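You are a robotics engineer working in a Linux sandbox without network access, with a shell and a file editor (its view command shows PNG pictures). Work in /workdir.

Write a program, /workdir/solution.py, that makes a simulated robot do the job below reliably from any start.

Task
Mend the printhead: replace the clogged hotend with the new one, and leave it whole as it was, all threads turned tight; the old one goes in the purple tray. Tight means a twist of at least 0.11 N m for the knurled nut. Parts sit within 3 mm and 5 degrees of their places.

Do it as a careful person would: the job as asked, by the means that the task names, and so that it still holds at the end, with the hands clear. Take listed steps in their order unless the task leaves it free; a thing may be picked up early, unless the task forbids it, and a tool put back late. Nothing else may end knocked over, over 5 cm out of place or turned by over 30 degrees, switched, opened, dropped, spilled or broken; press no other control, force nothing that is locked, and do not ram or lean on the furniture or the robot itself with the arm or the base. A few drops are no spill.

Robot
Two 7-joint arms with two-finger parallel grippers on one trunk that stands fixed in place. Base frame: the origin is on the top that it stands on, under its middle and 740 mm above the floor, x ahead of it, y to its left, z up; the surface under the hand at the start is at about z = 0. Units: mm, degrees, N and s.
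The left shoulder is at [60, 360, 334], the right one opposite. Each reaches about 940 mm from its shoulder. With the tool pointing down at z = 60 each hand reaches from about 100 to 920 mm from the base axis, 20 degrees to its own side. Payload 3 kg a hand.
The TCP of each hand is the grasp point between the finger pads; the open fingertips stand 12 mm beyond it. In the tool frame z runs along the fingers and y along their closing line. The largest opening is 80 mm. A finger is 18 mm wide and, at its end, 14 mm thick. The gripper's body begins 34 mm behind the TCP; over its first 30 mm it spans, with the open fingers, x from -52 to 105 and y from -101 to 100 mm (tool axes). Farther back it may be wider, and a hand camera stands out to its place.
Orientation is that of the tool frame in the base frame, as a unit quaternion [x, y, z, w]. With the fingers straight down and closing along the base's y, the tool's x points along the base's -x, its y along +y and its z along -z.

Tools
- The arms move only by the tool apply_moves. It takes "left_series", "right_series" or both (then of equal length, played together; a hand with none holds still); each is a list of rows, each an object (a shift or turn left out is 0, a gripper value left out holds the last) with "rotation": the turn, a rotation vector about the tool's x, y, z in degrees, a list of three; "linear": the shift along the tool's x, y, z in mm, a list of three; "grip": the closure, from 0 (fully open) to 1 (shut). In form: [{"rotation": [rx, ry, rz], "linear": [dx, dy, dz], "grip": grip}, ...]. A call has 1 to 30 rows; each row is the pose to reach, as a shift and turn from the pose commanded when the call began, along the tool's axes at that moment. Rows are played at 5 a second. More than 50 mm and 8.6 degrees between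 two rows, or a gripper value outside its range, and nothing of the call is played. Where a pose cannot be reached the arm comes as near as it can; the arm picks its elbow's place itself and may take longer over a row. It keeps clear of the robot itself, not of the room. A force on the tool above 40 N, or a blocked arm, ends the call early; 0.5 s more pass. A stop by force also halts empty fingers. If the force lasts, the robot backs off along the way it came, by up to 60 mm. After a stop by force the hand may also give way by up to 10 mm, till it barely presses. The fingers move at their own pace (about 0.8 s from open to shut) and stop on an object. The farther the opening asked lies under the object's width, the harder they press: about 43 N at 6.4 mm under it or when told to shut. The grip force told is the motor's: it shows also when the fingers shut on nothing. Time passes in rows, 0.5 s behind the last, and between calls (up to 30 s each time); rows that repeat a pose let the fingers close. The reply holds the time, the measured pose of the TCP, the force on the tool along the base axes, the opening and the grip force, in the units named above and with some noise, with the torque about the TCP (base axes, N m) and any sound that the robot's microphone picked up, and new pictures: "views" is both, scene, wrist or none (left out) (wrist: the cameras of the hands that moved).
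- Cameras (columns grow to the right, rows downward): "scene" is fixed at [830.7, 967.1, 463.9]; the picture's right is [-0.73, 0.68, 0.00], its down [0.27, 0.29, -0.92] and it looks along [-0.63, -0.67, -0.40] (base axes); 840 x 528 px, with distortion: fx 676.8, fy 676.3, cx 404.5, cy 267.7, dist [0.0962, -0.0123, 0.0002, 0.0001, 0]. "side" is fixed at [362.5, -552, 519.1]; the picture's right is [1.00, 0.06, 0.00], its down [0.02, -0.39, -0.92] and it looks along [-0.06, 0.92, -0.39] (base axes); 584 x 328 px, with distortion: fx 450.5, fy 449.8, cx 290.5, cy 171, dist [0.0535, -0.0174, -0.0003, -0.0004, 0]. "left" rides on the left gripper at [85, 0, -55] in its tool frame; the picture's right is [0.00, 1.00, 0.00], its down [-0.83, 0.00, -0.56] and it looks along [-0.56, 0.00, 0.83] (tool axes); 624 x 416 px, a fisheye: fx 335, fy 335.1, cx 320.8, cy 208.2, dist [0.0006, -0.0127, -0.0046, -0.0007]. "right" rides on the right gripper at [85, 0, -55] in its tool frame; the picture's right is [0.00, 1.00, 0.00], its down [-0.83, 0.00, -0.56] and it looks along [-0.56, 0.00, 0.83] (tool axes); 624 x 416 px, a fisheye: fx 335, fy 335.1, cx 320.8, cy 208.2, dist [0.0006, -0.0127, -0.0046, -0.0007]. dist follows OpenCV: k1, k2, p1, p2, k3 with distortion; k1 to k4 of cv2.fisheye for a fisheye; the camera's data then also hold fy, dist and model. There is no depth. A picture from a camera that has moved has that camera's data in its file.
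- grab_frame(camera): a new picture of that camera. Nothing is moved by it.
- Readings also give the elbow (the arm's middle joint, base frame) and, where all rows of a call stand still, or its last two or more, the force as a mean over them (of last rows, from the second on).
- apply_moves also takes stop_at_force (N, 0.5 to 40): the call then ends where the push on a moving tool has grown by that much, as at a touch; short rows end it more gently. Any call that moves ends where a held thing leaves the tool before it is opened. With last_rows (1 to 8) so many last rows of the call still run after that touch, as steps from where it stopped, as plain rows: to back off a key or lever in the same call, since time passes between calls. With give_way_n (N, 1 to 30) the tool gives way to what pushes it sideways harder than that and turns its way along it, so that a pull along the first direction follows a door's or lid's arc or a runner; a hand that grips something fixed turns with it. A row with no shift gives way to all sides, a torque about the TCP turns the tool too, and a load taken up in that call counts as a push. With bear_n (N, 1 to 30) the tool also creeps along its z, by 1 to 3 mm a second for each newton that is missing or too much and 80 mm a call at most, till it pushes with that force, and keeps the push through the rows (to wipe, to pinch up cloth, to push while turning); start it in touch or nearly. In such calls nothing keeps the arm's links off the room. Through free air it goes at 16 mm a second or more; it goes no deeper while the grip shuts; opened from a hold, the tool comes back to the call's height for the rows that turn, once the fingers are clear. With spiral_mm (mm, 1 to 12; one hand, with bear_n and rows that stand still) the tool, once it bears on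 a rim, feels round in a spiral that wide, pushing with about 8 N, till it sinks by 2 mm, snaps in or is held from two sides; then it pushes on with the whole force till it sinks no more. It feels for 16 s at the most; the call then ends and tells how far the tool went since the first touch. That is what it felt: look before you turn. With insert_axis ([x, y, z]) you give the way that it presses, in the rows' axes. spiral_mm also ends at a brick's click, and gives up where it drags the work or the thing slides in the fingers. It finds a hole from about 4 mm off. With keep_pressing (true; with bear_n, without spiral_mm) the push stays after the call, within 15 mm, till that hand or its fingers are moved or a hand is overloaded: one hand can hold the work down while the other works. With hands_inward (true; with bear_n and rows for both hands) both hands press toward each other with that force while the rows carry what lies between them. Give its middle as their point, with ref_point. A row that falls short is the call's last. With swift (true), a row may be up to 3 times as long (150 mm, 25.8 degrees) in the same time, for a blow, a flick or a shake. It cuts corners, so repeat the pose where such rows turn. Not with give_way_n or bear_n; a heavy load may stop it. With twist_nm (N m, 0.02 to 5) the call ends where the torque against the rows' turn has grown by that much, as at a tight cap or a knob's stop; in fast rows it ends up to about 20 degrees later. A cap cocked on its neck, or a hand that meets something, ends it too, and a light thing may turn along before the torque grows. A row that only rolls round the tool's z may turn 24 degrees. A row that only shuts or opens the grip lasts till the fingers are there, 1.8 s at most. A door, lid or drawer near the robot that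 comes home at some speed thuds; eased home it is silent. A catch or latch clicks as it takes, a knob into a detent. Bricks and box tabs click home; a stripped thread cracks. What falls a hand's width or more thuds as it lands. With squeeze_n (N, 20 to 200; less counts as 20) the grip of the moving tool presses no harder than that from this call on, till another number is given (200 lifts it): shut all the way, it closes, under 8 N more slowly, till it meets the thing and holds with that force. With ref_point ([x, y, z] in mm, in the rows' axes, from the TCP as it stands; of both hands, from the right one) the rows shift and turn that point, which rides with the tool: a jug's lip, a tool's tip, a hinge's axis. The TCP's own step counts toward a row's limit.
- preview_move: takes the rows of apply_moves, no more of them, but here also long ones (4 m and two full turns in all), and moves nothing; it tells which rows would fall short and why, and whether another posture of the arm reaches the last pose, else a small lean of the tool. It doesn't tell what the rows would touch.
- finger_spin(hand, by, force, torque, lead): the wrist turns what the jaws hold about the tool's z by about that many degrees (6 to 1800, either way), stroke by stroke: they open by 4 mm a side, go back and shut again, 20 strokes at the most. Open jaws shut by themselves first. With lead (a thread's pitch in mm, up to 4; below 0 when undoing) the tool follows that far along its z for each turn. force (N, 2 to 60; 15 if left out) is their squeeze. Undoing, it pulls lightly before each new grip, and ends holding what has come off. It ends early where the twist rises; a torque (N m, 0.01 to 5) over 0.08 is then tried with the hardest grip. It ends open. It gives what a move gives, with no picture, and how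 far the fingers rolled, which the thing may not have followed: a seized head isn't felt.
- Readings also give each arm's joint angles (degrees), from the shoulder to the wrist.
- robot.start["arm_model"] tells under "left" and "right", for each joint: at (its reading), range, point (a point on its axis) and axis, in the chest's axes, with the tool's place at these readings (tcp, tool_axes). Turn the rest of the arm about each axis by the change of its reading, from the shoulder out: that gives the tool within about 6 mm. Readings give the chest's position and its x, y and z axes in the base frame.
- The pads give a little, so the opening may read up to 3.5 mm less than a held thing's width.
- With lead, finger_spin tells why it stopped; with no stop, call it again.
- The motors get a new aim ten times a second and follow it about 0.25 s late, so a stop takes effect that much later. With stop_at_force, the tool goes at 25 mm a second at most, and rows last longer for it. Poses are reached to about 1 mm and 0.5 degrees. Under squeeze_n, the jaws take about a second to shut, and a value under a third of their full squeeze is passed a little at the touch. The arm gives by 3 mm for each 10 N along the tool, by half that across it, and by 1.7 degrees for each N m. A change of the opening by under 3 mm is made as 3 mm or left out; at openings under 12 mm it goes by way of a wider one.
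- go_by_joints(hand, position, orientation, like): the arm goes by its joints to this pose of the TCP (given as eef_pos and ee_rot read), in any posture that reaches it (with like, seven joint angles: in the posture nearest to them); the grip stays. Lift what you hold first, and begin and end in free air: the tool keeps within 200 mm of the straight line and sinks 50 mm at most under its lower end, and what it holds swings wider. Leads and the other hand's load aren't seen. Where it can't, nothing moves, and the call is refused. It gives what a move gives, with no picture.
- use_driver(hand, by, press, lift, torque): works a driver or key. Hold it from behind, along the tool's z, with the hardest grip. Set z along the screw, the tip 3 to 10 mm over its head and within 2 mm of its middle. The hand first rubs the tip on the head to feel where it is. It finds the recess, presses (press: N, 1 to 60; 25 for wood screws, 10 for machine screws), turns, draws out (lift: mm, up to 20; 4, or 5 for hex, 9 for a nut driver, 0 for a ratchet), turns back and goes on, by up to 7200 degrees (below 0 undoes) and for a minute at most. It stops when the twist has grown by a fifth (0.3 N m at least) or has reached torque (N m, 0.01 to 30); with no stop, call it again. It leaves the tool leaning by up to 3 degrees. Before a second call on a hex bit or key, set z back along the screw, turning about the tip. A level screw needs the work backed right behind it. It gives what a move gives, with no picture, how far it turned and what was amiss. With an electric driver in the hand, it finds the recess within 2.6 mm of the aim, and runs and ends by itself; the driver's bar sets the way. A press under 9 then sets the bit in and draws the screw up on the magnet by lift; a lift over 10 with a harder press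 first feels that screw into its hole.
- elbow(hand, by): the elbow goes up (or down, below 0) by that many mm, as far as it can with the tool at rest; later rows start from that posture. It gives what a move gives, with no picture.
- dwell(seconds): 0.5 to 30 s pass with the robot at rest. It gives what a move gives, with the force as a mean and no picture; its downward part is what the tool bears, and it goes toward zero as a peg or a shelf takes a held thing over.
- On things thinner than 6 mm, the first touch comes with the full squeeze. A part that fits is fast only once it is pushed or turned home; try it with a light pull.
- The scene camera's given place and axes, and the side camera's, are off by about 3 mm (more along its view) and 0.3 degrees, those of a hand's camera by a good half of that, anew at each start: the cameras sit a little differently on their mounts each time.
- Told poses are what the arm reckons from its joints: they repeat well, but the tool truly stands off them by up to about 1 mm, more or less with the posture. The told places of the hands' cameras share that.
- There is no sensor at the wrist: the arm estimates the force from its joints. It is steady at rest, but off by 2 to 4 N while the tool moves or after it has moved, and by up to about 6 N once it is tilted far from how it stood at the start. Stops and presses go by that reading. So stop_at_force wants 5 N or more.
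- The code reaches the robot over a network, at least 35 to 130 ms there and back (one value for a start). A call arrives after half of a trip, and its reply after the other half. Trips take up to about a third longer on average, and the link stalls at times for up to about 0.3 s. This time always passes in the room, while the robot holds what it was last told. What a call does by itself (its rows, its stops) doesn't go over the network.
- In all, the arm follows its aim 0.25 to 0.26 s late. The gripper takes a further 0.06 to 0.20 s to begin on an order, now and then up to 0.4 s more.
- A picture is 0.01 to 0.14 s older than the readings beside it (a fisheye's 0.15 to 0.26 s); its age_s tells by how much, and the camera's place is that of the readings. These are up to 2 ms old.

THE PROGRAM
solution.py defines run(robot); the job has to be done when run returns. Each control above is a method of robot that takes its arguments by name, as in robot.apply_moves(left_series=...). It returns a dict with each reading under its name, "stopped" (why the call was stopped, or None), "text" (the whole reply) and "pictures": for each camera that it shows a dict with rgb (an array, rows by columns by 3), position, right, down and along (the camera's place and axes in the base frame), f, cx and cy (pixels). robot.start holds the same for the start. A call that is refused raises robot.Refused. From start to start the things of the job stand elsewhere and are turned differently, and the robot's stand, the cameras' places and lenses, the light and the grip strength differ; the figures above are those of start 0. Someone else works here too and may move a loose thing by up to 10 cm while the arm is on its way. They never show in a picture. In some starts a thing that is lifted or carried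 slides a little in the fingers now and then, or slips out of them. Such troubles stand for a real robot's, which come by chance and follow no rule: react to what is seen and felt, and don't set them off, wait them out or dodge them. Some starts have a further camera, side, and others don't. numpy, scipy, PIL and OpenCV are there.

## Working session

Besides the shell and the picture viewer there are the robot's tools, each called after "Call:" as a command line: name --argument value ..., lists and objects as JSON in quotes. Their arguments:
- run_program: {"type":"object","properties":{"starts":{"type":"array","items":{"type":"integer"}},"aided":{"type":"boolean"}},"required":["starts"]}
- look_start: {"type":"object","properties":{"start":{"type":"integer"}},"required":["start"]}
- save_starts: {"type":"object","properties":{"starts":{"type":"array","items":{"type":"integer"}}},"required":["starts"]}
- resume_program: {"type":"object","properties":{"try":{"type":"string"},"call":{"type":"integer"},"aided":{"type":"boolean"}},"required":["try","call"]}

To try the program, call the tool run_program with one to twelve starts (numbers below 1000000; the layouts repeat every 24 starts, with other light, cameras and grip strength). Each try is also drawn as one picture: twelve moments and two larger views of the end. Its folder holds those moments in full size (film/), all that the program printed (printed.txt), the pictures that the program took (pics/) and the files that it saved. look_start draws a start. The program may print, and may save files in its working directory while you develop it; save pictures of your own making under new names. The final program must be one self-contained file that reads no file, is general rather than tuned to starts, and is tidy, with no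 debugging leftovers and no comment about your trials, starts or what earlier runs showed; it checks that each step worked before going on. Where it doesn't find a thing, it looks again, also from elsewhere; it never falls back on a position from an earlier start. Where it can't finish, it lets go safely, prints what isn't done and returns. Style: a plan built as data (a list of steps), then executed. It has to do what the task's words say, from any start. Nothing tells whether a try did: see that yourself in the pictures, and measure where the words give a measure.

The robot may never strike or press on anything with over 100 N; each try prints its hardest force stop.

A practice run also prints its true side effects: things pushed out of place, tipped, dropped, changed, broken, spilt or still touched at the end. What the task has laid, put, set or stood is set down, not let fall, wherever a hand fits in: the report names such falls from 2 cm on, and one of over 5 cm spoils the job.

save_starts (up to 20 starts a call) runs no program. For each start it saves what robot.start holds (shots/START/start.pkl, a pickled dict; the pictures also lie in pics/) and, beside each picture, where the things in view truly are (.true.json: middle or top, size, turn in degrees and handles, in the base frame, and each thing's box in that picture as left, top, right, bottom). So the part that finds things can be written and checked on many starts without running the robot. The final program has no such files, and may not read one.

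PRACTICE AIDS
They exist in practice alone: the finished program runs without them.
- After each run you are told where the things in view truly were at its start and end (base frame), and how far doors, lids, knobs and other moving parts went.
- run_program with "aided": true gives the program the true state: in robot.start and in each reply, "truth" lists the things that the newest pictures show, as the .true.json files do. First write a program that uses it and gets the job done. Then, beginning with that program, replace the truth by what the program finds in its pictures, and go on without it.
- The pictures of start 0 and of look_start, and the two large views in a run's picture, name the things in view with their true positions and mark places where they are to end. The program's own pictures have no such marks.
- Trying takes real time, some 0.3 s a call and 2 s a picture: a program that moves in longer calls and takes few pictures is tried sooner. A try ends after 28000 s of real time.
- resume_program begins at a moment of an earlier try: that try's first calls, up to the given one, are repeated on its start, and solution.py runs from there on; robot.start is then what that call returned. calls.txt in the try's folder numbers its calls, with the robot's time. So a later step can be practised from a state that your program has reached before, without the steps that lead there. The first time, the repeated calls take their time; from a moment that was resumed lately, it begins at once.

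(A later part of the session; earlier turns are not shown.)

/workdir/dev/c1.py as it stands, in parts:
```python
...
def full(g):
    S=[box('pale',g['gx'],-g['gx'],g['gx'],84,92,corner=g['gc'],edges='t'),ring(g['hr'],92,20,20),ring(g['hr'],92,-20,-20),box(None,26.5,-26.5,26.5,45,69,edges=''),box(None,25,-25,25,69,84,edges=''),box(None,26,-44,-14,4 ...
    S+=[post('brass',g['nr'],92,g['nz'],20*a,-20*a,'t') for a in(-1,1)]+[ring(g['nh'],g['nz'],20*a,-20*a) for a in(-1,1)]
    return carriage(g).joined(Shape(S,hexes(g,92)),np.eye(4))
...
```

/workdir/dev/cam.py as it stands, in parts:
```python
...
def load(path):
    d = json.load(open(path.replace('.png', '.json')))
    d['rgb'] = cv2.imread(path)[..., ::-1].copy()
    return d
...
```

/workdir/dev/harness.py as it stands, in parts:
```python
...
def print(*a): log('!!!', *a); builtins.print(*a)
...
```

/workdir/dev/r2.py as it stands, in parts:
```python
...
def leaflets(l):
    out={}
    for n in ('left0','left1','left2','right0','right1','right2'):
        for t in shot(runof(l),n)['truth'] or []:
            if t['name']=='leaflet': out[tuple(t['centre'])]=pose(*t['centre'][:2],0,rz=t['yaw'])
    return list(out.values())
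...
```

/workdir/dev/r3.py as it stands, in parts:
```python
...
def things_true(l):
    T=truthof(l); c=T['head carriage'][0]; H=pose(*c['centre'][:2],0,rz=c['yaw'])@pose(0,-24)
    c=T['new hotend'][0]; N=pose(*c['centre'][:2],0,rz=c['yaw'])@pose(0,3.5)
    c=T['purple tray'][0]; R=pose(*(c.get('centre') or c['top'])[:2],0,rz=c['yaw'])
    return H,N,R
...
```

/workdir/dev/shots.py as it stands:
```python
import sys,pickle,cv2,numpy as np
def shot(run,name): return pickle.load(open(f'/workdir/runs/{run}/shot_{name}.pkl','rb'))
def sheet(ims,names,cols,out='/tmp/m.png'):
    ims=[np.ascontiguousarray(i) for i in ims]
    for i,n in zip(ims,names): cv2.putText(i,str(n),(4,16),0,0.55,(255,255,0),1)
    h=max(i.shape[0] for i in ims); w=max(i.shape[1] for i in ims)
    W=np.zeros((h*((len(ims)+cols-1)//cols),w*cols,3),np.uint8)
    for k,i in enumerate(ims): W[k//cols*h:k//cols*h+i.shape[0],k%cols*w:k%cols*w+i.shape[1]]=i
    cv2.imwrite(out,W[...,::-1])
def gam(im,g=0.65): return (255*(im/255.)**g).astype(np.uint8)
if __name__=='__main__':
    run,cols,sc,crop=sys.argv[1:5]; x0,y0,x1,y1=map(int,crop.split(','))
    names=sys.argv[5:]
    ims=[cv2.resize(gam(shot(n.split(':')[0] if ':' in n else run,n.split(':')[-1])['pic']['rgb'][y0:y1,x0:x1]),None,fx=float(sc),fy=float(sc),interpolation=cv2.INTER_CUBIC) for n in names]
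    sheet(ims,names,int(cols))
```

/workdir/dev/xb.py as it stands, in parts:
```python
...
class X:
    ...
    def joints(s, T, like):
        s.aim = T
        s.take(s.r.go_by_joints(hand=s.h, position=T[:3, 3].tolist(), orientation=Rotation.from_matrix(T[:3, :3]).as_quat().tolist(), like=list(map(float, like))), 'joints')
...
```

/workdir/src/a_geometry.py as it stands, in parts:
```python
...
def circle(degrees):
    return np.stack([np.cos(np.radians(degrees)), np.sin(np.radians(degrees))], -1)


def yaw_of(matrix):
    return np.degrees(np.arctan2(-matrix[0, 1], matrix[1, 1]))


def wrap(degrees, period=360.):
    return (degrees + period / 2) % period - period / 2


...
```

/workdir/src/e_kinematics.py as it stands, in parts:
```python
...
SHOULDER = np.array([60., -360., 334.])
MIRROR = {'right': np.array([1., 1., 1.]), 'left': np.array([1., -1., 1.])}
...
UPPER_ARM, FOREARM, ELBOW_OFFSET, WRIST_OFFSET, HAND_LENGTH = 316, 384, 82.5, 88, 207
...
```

```bash
cd /workdir/dev; cat r3.py | head -40; cat > l1.py <<'E'
from mock import *
for l in range(24):
    H,N,R=things_true(l); L=leaflets(l); f=lambda P:(lambda d:'r%3.0f b%4.0f'%(norm(d),np.degrees(np.arctan2(d[1],d[0]))))(P[:2,3]-[60,360])
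    d=N[:2,3]-[60,360]
    print(l,'head',H[:2,3].round(),round(yaw_of(H)),f(H),'| new',N[:2,3].round(),f(N),'neck dir rel. radial %4.0f'%wrap(yaw_of(N)+90-np.degrees(np.arctan2(d[1],d[0]))),'| tray',R[:2,3].round(),'| leaf',[(x[:2,3].round().tolist(),round(yaw_of(x))) for x in L])
E
python3 l1.py
```

```text
from r2 import *
import kin
def things_true(l):
    T=truthof(l); c=T['head carriage'][0]; H=pose(*c['centre'][:2],0,rz=c['yaw'])@pose(0,-24)
    c=T['new hotend'][0]; N=pose(*c['centre'][:2],0,rz=c['yaw'])@pose(0,3.5)
    c=T['purple tray'][0]; R=pose(*(c.get('centre') or c['top'])[:2],0,rz=c['yaw'])
    return H,N,R
def room_of(l):
    H,N,R=things_true(l); room=Room()
    solids=[box(None,58,-54,102,0,13).placed(H),box(None,31,-45,92,0,66).placed(H),box(None,29,-29,29,0,104).placed(H),box(None,11,-35,28,0,22).placed(N),box(None,70,-55,55,0,28,corner=12).placed(R)]
    for n in ('left0','left1','left2','right0','right1','right2'): room.add(view(shot(runof(l),n)),solids)
    room.settle(solids); return room
if __name__=='__main__':
    T=kin.down(30,20); P=pose(400,100,100); P[:3,:3]=T
    for h in ('left','right'):
        Q=postures(h,P); t,b=skeleton(h,Q); print(len(Q),np.abs(t-P).max())
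    ims=[]
    for l in range(24):
        t=time.time(); room=room_of(l); dt=time.time()-t
        im=cv2.applyColorMap((room.heights/280*255).astype(np.uint8),cv2.COLORMAP_TURBO)[...,::-1]; im=cv2.resize(im,None,fx=3,fy=3,interpolation=0).copy()
        im[room.bare>40]=(150,120,60)
        px=lambda p: np.rint((p[...,:2]-room.LOW[:2])/4).astype(np.int32)[...,::-1]
        H,N,R=things_true(l)
        for L in leaflets(l): cv2.polylines(im,[px(carry(L,[[-210,-96,0],[210,-96,0],[210,96,0],[-210,96,0]]))],True,(255,255,255))
        cv2.polylines(im,[px(carry(H,[[-58,-54,0],[58,-54,0],[58,102,0],[-58,102,0]]))],True,(0,255,0)); cv2.circle(im,px(H[:3,3]).tolist(),34,(0,255,0))
        cv2.circle(im,px(N[:3,3]).tolist(),6,(255,0,0),-1); cv2.circle(im,px(R[:3,3]).tolist(),14,(255,0,255))
        for y in (-360,0,360): cv2.circle(im,px(np.array([60*(y!=0),y,0])).tolist(),16,(255,255,255),2)
        ims.append(im[::-1,::-1]); 
    print(dt)
    sheet(ims[:12],range(12),4,'/tmp/m.png'); sheet(ims[12:],range(12,24),4,'/tmp/m2.png')
0 head [328. 505.] -69 r305 b  29 | new [223. 352.] r163 b  -3 neck dir rel. radial -150 | tray [ 81. 166.] | leaf [([522.0, 178.0], -151), ([54.0, -874.0], 45), ([793.0, -121.0], 45)]
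1 head [ 587. -231.] 113 r792 b -48 | new [439. -85.] r585 b -50 neck dir rel. radial   48 | tray [336.  39.] | leaf [([365.0, -383.0], 131)]
2 head [228. 305.] -143 r176 b -18 | new [ 49. 184.] r176 b -94 neck dir rel. radial  168 | tray [190.  25.] | leaf [([508.0, 417.0], -101), ([599.0, -730.0], -90)]
3 head [288. 519.] -107 r278 b  35 | new [338. 313.] r282 b -10 neck dir rel. radial -129 | tray [ 81. 166.] | leaf [([533.0, 275.0], -142), ([54.0, -874.0], 45), ([793.0, -121.0], 45)]
4 head [ 572. -363.] 118 r886 b -55 | new [ 672. -225.] r847 b -44 neck dir rel. radial   71 | tray [378. -81.] | leaf [([360.0, -526.0], 142), ([91.0, -793.0], -45), ([363.0, -525.0], 141)]
5 head [ 461. -142.] -162 r642 b -51 | new [379.  37.] r454 b -45 neck dir rel. radial  -47 | tray [237. -11.] | leaf [([368.0, -399.0], 138)]
6 head [274. 293.] -139 r224 b -17 | new [227. 434.] r183 b  24 neck dir rel. radial   22 | tray [ 81. 166.] | leaf [([533.0, 142.0], -143), ([54.0, -874.0], 45), ([793.0, -121.0], 45)]
7 head [365. 449.] -149 r317 b  16 | new [178. 379.] r120 b   9 neck dir rel. radial  127 | tray [ 81. 166.] | leaf [([528.0, 164.0], -142), ([54.0, -874.0], 45), ([793.0, -121.0], 45)]
8 head [ 655. -336.] 119 r916 b -49 | new [ 577. -148.] r725 b -45 neck dir rel. radial    4 | tray [482. -23.] | leaf [([385.0, -492.0], 117), ([91.0, -793.0], -45)]
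9 head [ 542. -205.] 113 r742 b -50 | new [400.  97.] r429 b -38 neck dir rel. radial -143 | tray [339. -54.] | leaf [([350.0, -363.0], 137)]
10 head [ 684. -315.] -168 r919 b -47 | new [ 536. -247.] r771 b -52 neck dir rel. radial   -6 | tray [463. -50.] | leaf [([347.0, -542.0], 144), ([91.0, -793.0], -45)]
11 head [311. 548.] -140 r313 b  37 | new [243. 289.] r197 b -21 neck dir rel. radial    9 | tray [ 81. 166.] | leaf [([567.0, 211.0], -151), ([54.0, -874.0], 45), ([793.0, -121.0], 45)]
12 head [304. 400.] -106 r247 b   9 | new [180. 438.] r143 b  33 neck dir rel. radial   -0 | tray [ 81. 166.] | leaf [([541.0, 217.0], -143), ([54.0, -874.0], 45), ([793.0, -121.0], 45)]
13 head [427. -72.] -159 r567 b -50 | new [342. 125.] r367 b -40 neck dir rel. radial   65 | tray [202.  25.] | leaf [([355.0, -400.0], 129)]
14 head [ 483. -277.] 143 r765 b -56 | new [326.  63.] r399 b -48 neck dir rel. radial  117 | tray [237. -11.] | leaf [([343.0, -509.0], 143), ([359.0, -488.0], 137)]
15 head [ 590. -312.] 163 r856 b -52 | new [ 636. -113.] r745 b -39 neck dir rel. radial   79 | tray [482. -32.] | leaf [([384.0, -553.0], 129), ([91.0, -793.0], -45)]
16 head [255. 223.] -90 r238 b -35 | new [ 80. 188.] r173 b -83 neck dir rel. radial -131 | tray [190. -75.] | leaf [([521.0, 209.0], -77), ([599.0, -830.0], -90)]
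17 head [240. 178.] -64 r256 b -45 | new [ 83. 204.] r157 b -82 neck dir rel. radial  -87 | tray [190. -75.] | leaf [([514.0, 303.0], -83), ([599.0, -830.0], -90)]
18 head [333. 409.] -171 r278 b  10 | new [229. 542.] r248 b  47 neck dir rel. radial -159 | tray [180. 255.] | leaf [([793.0, -121.0], 45), ([590.0, 195.0], -146), ([54.0, -874.0], 45)]
19 head [297. 483.] -99 r267 b  27 | new [169. 290.] r130 b -33 neck dir rel. radial   51 | tray [ 81. 166.] | leaf [([504.0, 187.0], -117), ([54.0, -874.0], 45), ([793.0, -121.0], 45)]
20 head [185. -69.] 163 r447 b -74 | new [260. 323.] r203 b -10 neck dir rel. radial  156 | tray [147. 180.] | leaf []
21 head [ 533. -180.] 147 r718 b -49 | new [399. -89.] r563 b -53 neck dir rel. radial   75 | tray [237. -11.] | leaf [([384.0, -419.0], 140)]
22 head [ 719. -292.] 144 r927 b -45 | new [ 503. -218.] r729 b -53 neck dir rel. radial  -21 | tray [532. -83.] | leaf [([366.0, -541.0], 145), ([91.0, -793.0], -45)]
23 head [ 645. -267.] 94 r858 b -47 | new [ 411. -255.] r708 b -60 neck dir rel. radial  115 | tray [378. -81.] | leaf [([404.0, -536.0], 129), ([91.0, -793.0], -45)]
```

```bash
cd /workdir; sed -n 75,112p runs/015_start132/log.txt | cut -c1-170; cat runs/015_start132/printed.txt | head
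```

```text
 63 126.6  0+ 3s r swing<travel<calibrate [ 613.4 -736.   506.2] e[ 0.3  0.3 -0.1] F [ 0 -2  0] w 80.0 0.0 [-30  14  -5  77   3  78 -46]
 64 128.8  0+ 3s r swing<travel<calibrate [ 764.6 -118.6  492.3] e[-0.2  0.4 -0.1] F [1 0 1] w 80.0 0.0 [ 23  28  -7  61   4  75 -71]
   REFUSED swing<travel<calibrate [ 75.  41.  -7.  45.   6.  72. -94.] it found no way there; nothing moved
 65 131.7  0+ 4s r swing<travel<calibrate [435.9 354.4 314.5] e[ 1.3 -1.5 -0.1] dq[-2. -1.  3.  1. -3. -1.  1.] F [0 0 1] w 80.0 0.0 [ 64  49  -3  49   3  72 -89]
   REFUSED swing<travel<calibrate [ 75.  63.  -7.  45.   6.  72. -94.] it found no way there; nothing moved
   REFUSED swing<travel<calibrate [ 75.  41.  -7.  45.   6.  72. -94.] it found no way there; nothing moved
 66 132.9  0+ 2s r swing<travel<calibrate [349.  399.6 286.7] e[ 0.7 -0.7 -0.4] dq[-3. -0.  5.  0. -5. -0.  1.] F [0 0 0] w 80.0 0.1 [ 69  53   0  47   1  72 -91]
   REFUSED swing<travel<calibrate [ 75.  41.  -7.  45.   6.  72. -94.] it found no way there; nothing moved
!!! Trying to measure the head: the right arm finds no way
 67 137.0  2+ 7s r swing<travel<travel [346.8 396.6 426.7] e[ 0.2  0.7 -2. ] F [1 1 0] w 80.0 0.0 [ 69  43   1  47   0  71 -91]
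 68 140.0  0+ 6s r swing<travel<travel [ 774.8 -141.7  466. ] e[0.6 1.  0.5] F [1 0 1] w 80.0 0.0 [ 17  29   0  62   0  75 -68]
 69 142.4  0+ 4s r swing<travel<travel [ 606.  -748.   489.6] e[-0.4  0.1  0. ] F [ 0 -1  0] w 80.0 0.1 [-35  15  -1  78   0  78 -46]
 70 145.3  0+ 4s r swing<travel<travel [  84.8 -943.   498.5] e[ 1.2 -0.2  0.2] dq[ 10.   0. -10.  -0.   0.   0.  -0.] F [ 0  0 -1] w 80.0 0.0 [-77   1 -10  94   1  81 -2
 71 148.4  0+ 5s r swing<travel<travel [-315.3 -675.4  490. ] e[ 0.1 -0.4  0. ] dq[ 5.  0. -4. -0. -1.  0.  1.] F [ 1  0 -1] w 80.0 0.1 [-135  -13   -4  109   -1   84    
 72 150.9  0+ 3s l swing<travel<calibrate [-10.8 922.9 429.3] e[-1.3 -0.2  0. ] dq[ 7.  0. -7.  0. -1. -1.  1.] F [1 2 0] w 60.2 0.0 [-117   -9   12  121   37   55    3]
 73 152.6  0+ 3s l swing<travel<calibrate [275.2 909.  345.5] e[-0.5 -0.3 -0.4] F [3 1 0] w 60.2 0.0 [-111   -6   41  132   77   27    3]
 74 156.0  0+ 4s l swing<travel<calibrate [305.3 434.1 143. ] e[0.4 0.4 0.2] dq[ 17.  -1. -17.  -0.   2.   0.  -3.] F [1 0 0] w 60.2 0.1 [-72   1  70 153 157 -28   3]
 75 157.2  0+ 3s l swing<travel<calibrate [304.2 400.4 131.8] e[ 0.1  1.1 -0.2] F [1 1 0] w 60.2 0.1 [-88  12  88 154 154 -28   7]
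 76 158.0  0+ 1s l grip<look<calibrate [304.3 400.3 131.8] n1 e[-0.1 -1.   0.2] F [1 1 0] w 60.2 0.1 [-88  12  88 154 154 -28   7]
      pic 11 look<calibrate<measure_head
        match trial carriage q 0.89 [-0.04  0.   -0.01  0.    0.   -0.01] true d[ 0.2 -0.2] dz 0.0 dyaw 0.2 tilt 0
 78 160.8  1+ 4s l swing<travel<calibrate [308.6 529.5 225.1] e[-0.3  0.5  0.2] dq[ 0.  1.  1.  0. -3. -0.  4.] F [3 1 0] w 60.2 0.0 [-88 -32  88 154 150 -29  11]
 79 164.4  0+ 5s l swing<travel<calibrate [306.1 471.8 163.6] e[0.3 0.1 0.1] dq[ 1.  2. -0.  0. -4. -1.  4.] F [1 1 1] w 60.2 0.1 [ -87   -8   87  154  151  -29 -110]
 80 165.8  0+ 3s l swing<travel<calibrate [304.1 400.3 132.4] e[-0.   1.   0.4] dq[-0.  2.  2.  0. -4. -1.  5.] F [1 0 2] w 60.2 0.0 [ -89   14   89  154  151  -29 -109]
 81 166.6  0+ 1s l grip<look<calibrate [304.1 400.  132.3] n1 e[-0.4  0.5 -0.3] F [1 0 2] w 60.2 0.0 [ -89   14   89  154  151  -29 -109]
      pic 12 look<calibrate<measure_head
        match trial carriage q 0.78 [-0.17 -0.2   0.09  0.    0.   -0.02] true d[0.1 0. ] dz 0.1 dyaw 0.2 tilt 0
 83 168.9  1+ 3s l swing<travel<calibrate [305.7 472.3 162.8] e[ 0.5  0.4 -0.3] F [0 0 0] w 60.2 0.1 [ -91   -9   91  154  152  -29 -111]
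 84 171.5  0+ 3s l swing<travel<calibrate [477.1 569.  385.9] e[0.6 0.3 0. ] F [2 3 1] w 60.2 0.0 [-49 -20  44 154  76 -29 -68]
 85 174.0  0+ 3s l swing<travel<calibrate [538.8 433.8 583.6] e[ 0.   0.6 -0. ] F [3 3 2] w 60.2 0.2 [ -9 -32   0 154   0 -29 -25]
 86 176.5  0+ 4s l swing<travel<calibrate [518.3 288.4 385.5] e[ 0.2  0.7 -0.2] F [2 2 2] w 60.2 0.1 [ 33 -21 -46 155 -75 -28  16]
 87 179.1  0+ 3s l swing<travel<calibrate [327.3 331.4 162.1] e[-0.3  0.5 -0.3] F [0 0 2] w 60.2 0.1 [  72  -10  -90  154 -154  -28   62]
 88 180.5  0+ 2s l swing<travel<calibrate [304.1 400.5 131.8] e[ 0.1  0.9 -0.2] dq[-0.  1. -1.  0.  3. -1. -4.] F [0 0 1] w 60.2 0.1 [  71   14  -90  155 -149  -29   57]
 89 181.3  0+ 1s l grip<look<calibrate [304.3 400.5 131.9] n1 e[0.8 0.5 0.1] F [0 0 1] w 60.2 0.0 [  71   14  -90  155 -149  -29   57]
      pic 13 look<calibrate<measure_head
        match trial carriage q 0.81 [ 0.14  0.08 -0.06  0.    0.    0.01] true d[ 0.1 -0.1] dz -0.0 dyaw 0.2 tilt 0
 91 184.0  1+ 5s l swing<travel<calibrate [327.8 331.8 162.1] e[ 0.2  0.6 -0.3] dq[-2.  2.  1.  1.  3. -1. -4.] F [0 1 1] w 60.2 0.1 [  69   -7  -89  155 -147  -29   10]
 92 185.8  0+ 3s l swing<travel<calibrate [328.2 330.9 162.2] e[ 0.6  0.2 -0.2] dq[-1.  1. -0.  0.  3. -0. -4.] F [-1  0  2] w 60.2 0.1 [  70   -8  -89  155 -149  -29  -3
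Trying to measure the head: the right arm finds no way
Trying to measure the head: the right arm finds no way
Trying to measure the head: the right arm finds no way
Trying to measure the head: the right arm finds no way
Trying to measure the head: the right arm finds no way
Trying to measure the head: the right arm finds no way
FAILED at 1 measure the head
```

View /workdir/runs/015_start132/film.png

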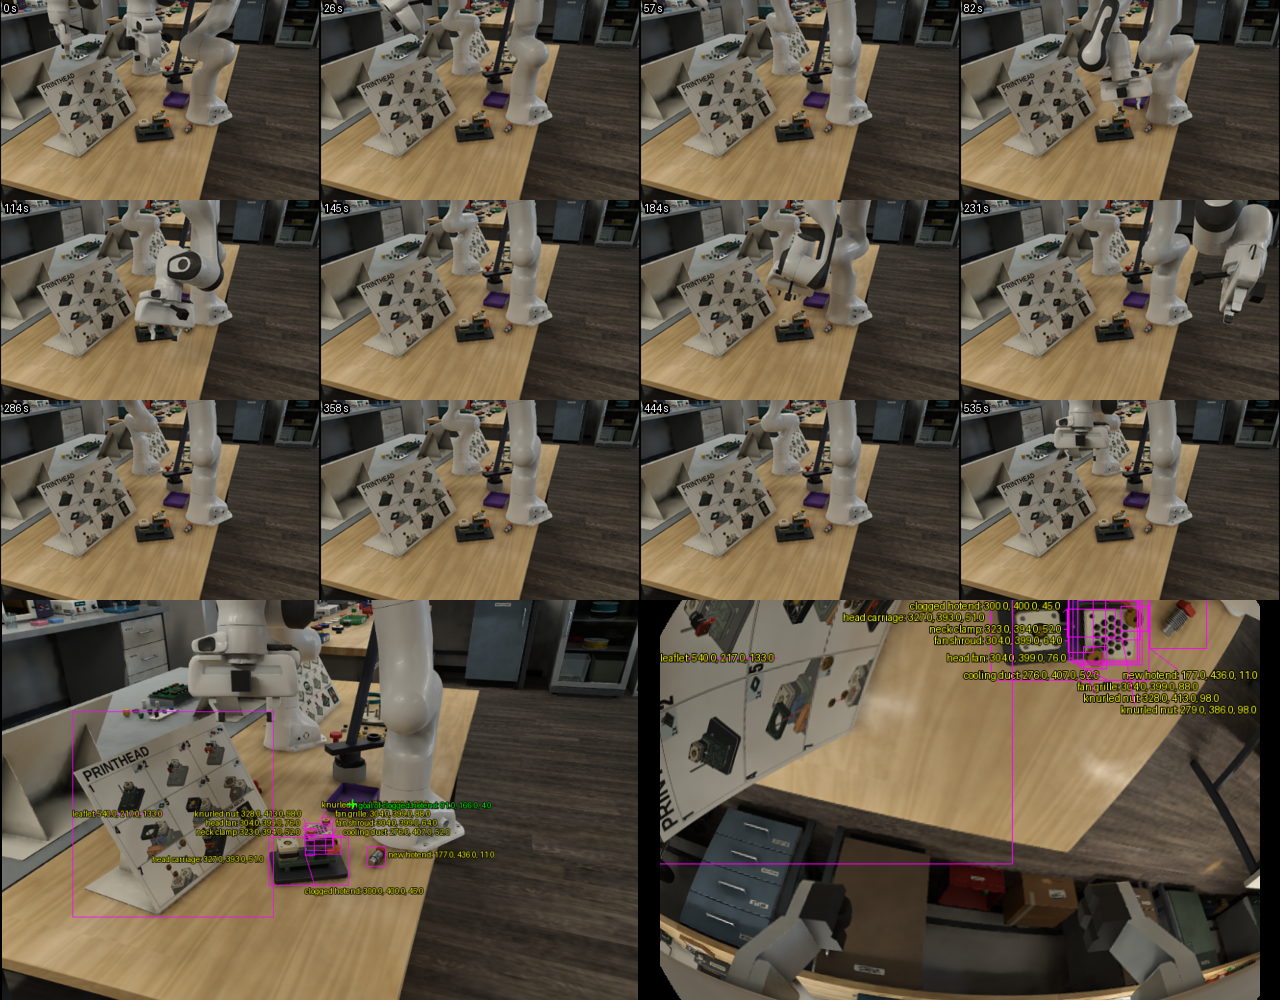

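```bash
cd /workdir; ls runs/015_start132/film runs/015_start137/film shots/20 shots/20/pics 2>/dev/null | head -60; python3 - <<'E'
import pickle,numpy as np
st=pickle.load(open('/workdir/shots/0/start.pkl','rb'))
for h in ('left','right'):
    m=st['arm_model'][h]
    print(h,{k:v for k,v in m.items() if k!='joints'} if isinstance(m,dict) else '')
    for j in (m['joints'] if isinstance(m,dict) and 'joints' in m else m): print('  ',j)
E
```

```text
runs/015_start132/film:
00_0s.png
01_26s.png
02_57s.png
03_82s.png
04_114s.png
05_145s.png
06_184s.png
07_231s.png
08_286s.png
09_358s.png
10_444s.png
11_535s.png

runs/015_start137/film:
00_0s.png
01_13s.png
02_26s.png
03_33s.png
04_46s.png
05_65s.png
06_77s.png
07_88s.png
08_98s.png
09_104s.png
10_118s.png
11_130s.png

shots/20:
pics
start.pkl

shots/20/pics:
000_left.json
000_left.png
000_left.true.json
000_right.json
000_right.png
000_right.true.json
000_scene.json
000_scene.png
000_scene.true.json
000_side.json
000_side.png
000_side.true.json
left {'at': [-25.95, -25.26, 0.75, 148.81, 0.35, 56.34, -25.51], 'range': [[-164.0, 164.0], [-99.0, 99.0], [-164.0, 164.0], [6.0, 174.0], [-164.0, 164.0], [-33.0, 179.0], [-209.0, 119.0]], 'point': [[60.0, 360.0, 0.0], [60.0, 360.0, 0.0], [-61.3, 301.0, 285.8], [6.3, 332.7, 321.0], [336.6, 489.5, 177.5], [336.6, 489.5, 177.5], [416.2, 527.4, 70.7]], 'axis': [[0.0, 0.0, -1.0], [-0.4376, 0.8992, 0.0], [0.3838, 0.1867, -0.9044], [-0.4269, 0.9043, 0.0056], [-0.7523, -0.3585, 0.5527], [-0.4299, 0.9029, 0.0005], [-0.0015, -0.0013, 1.0]], 'slides': [False, False, False, False, False, False, False], 'tcp': [416.3, 527.6, -29.3], 'tool_axes': [[-1.0, 0.0009, -0.0015], [0.0009, 1.0, 0.0013], [0.0015, 0.0013, -1.0]]}
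   at
   range
   point
   axis
   slides
   tcp
   tool_axes
right {'at': [37.37, 21.41, 4.09, 97.69, -1.74, 60.96, 41.99], 'range': [[-164.0, 164.0], [-99.0, 99.0], [-164.0, 164.0], [6.0, 174.0], [-164.0, 164.0], [-33.0, 179.0], [-209.0, 119.0]], 'point': [[60.0, -360.0, 0.0], [60.0, -360.0, 0.0], [151.7, -290.0, 294.2], [209.0, -238.8, 264.2], [489.8, 10.8, 149.9], [489.8, 10.8, 149.9], [555.3, 69.7, 42.9]], 'axis': [[0.0, 0.0, 1.0], [-0.6069, 0.7948, 0.0], [0.2901, 0.2215, 0.931], [-0.6582, 0.7524, 0.026], [0.6497, 0.5851, -0.4853], [-0.6694, 0.7429, -0.0005], [0.0005, -0.0003, -1.0]], 'slides': [False, False, False, False, False, False, False], 'tcp': [555.3, 69.7, -57.1], 'tool_axes': [[-1.0, -0.0005, -0.0005], [-0.0005, 1.0, -0.0003], [0.0005, -0.0003, -1.0]]}
   at
   range
   point
   axis
   slides
   tcp
   tool_axes
```

```bash
cd /workdir; python3 - <<'E'
import cv2,numpy as np
fs=['shots/20/pics/000_scene.png','runs/015_start137/film/08_98s.png','runs/015_start132/film/03_82s.png','runs/015_start132/film/06_184s.png']
ims=[cv2.resize(cv2.imread(f),(700,440)) for f in fs]
cv2.imwrite('/tmp/m.png',np.vstack([np.hstack(ims[:2]),np.hstack(ims[2:])]))
E
```

```text
(no output)
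```

View /tmp/m.png

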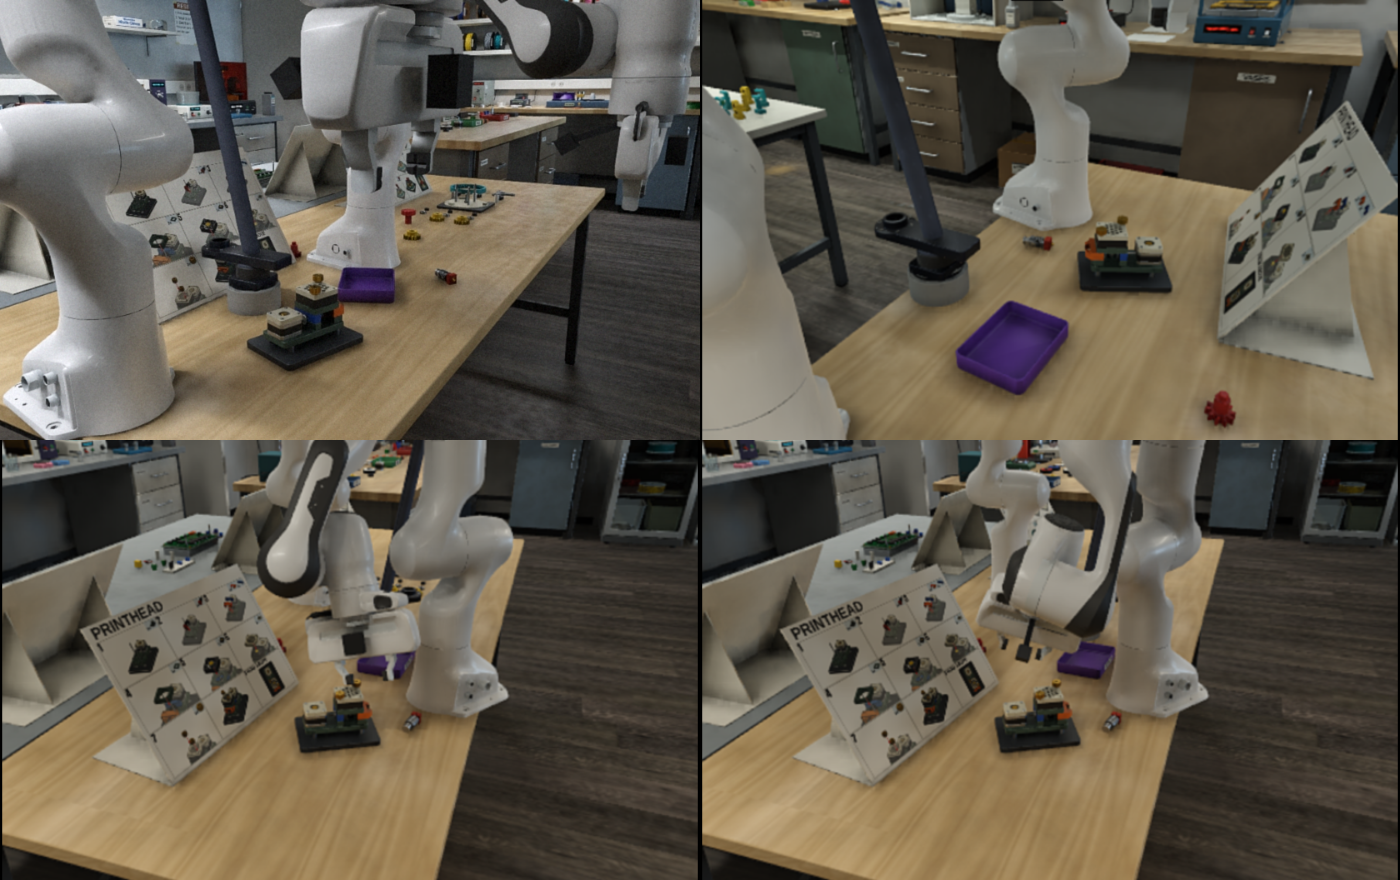

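```bash
cd /workdir/dev; cat > s2.py <<'E'
from lib import *
# balls per link in the frame of an unmirrored Franka at q=0 (x ahead, y left, z along the link)
LINKS=[ [(0,0,-150,57),(0,-35,-80,50),(0,-72,0,57),(0,0,0,57)],
        [(0,72,0,57),(0,35,80,50),(0,0,150,57),(0,0,215,57),(45,35,275,55),(82.5,55,316,57)],
        [(0,0,0,57),(0,-55,0,57),(-45,-35,50,55),(-82.5,0,110,57)],
        [(0,0,-225,57),(0,45,-170,42),(0,80,-110,32),(0,80,-55,36),(0,75,0,55)],
        [(0,0,0,50),(-88,0,-35,46),(-88,0,15,46),(-88,0,70,45)]]
def frames(joints):
    base=Rotation.from_euler('Z',joints[:,:1],degrees=True); upper=Rotation.from_euler('ZYZ',joints[:,:3],degrees=True)
    fore=upper*Rotation.from_euler('Y',joints[:,3:4],degrees=True); tw=fore*Rotation.from_euler('Z',joints[:,4:5],degrees=True); bent=tw*Rotation.from_euler('Y',joints[:,5:6],degrees=True)
    elbow=SHOULDER+upper.apply([ELBOW_OFFSET,0,UPPER_ARM]); wrist=elbow+fore.apply([-ELBOW_OFFSET,0,FOREARM]); up2=Rotation.from_euler('ZY',joints[:,:2],degrees=True)
    return base,up2,upper,fore,tw,bent,elbow,wrist
def balls(hand,joints,flip=True):
    base,up2,upper,fore,tw,bent,elbow,wrist=frames(joints); m=MIRROR[hand]; s=m if flip else np.ones(3); out=[]
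    for k,(R,o) in enumerate(((base,SHOULDER),(upper,SHOULDER),(fore,elbow),(tw,wrist),(bent,wrist))):
        for i,b in enumerate(LINKS[k]):
            RR=up2 if k==1 and i<2 else R
            out.append(np.c_[m*(o+RR.apply(s*b[:3])),np.full(len(joints),b[3])])
    return np.stack(out,1)
if __name__=='__main__':
  ims=[]
  for l,cam in [(int(a[:-1]),{'c':'scene','d':'side'}[a[-1]]) for a in sys.argv[1:]]:
    st=pickle.load(open(f'/workdir/shots/{l}/start.pkl','rb')); p=st['pictures'].get(cam)
    if p is None: continue
    sc=700/p['rgb'].shape[1]; im=cv2.resize(p['rgb'],None,fx=sc,fy=sc); R=np.array([p['right'],p['down'],p['along']])
    for h in MIRROR:
        for b in balls(h,np.array([st[h+'_joint angles']],float))[0]:
            c=R@(b[:3]-p['position'])
            if c[2]>100:
                x=c[:2]/c[2]; x*=1+p['dist'][0]*min(x@x,1); u=(x*p['f']+[p['cx'],p['cy']])*sc; cv2.circle(im,u.astype(int).tolist(),int(b[3]/c[2]*p['f']*sc),(255,0,0) if h=='left' else (0,0,255),1,cv2.LINE_AA)
    ims.append(im)
  sheet(ims,sys.argv[1:],2)
E
python3 s2.py 20c 0d 17c 12c 2c 16c
```

```text
(no output)
```

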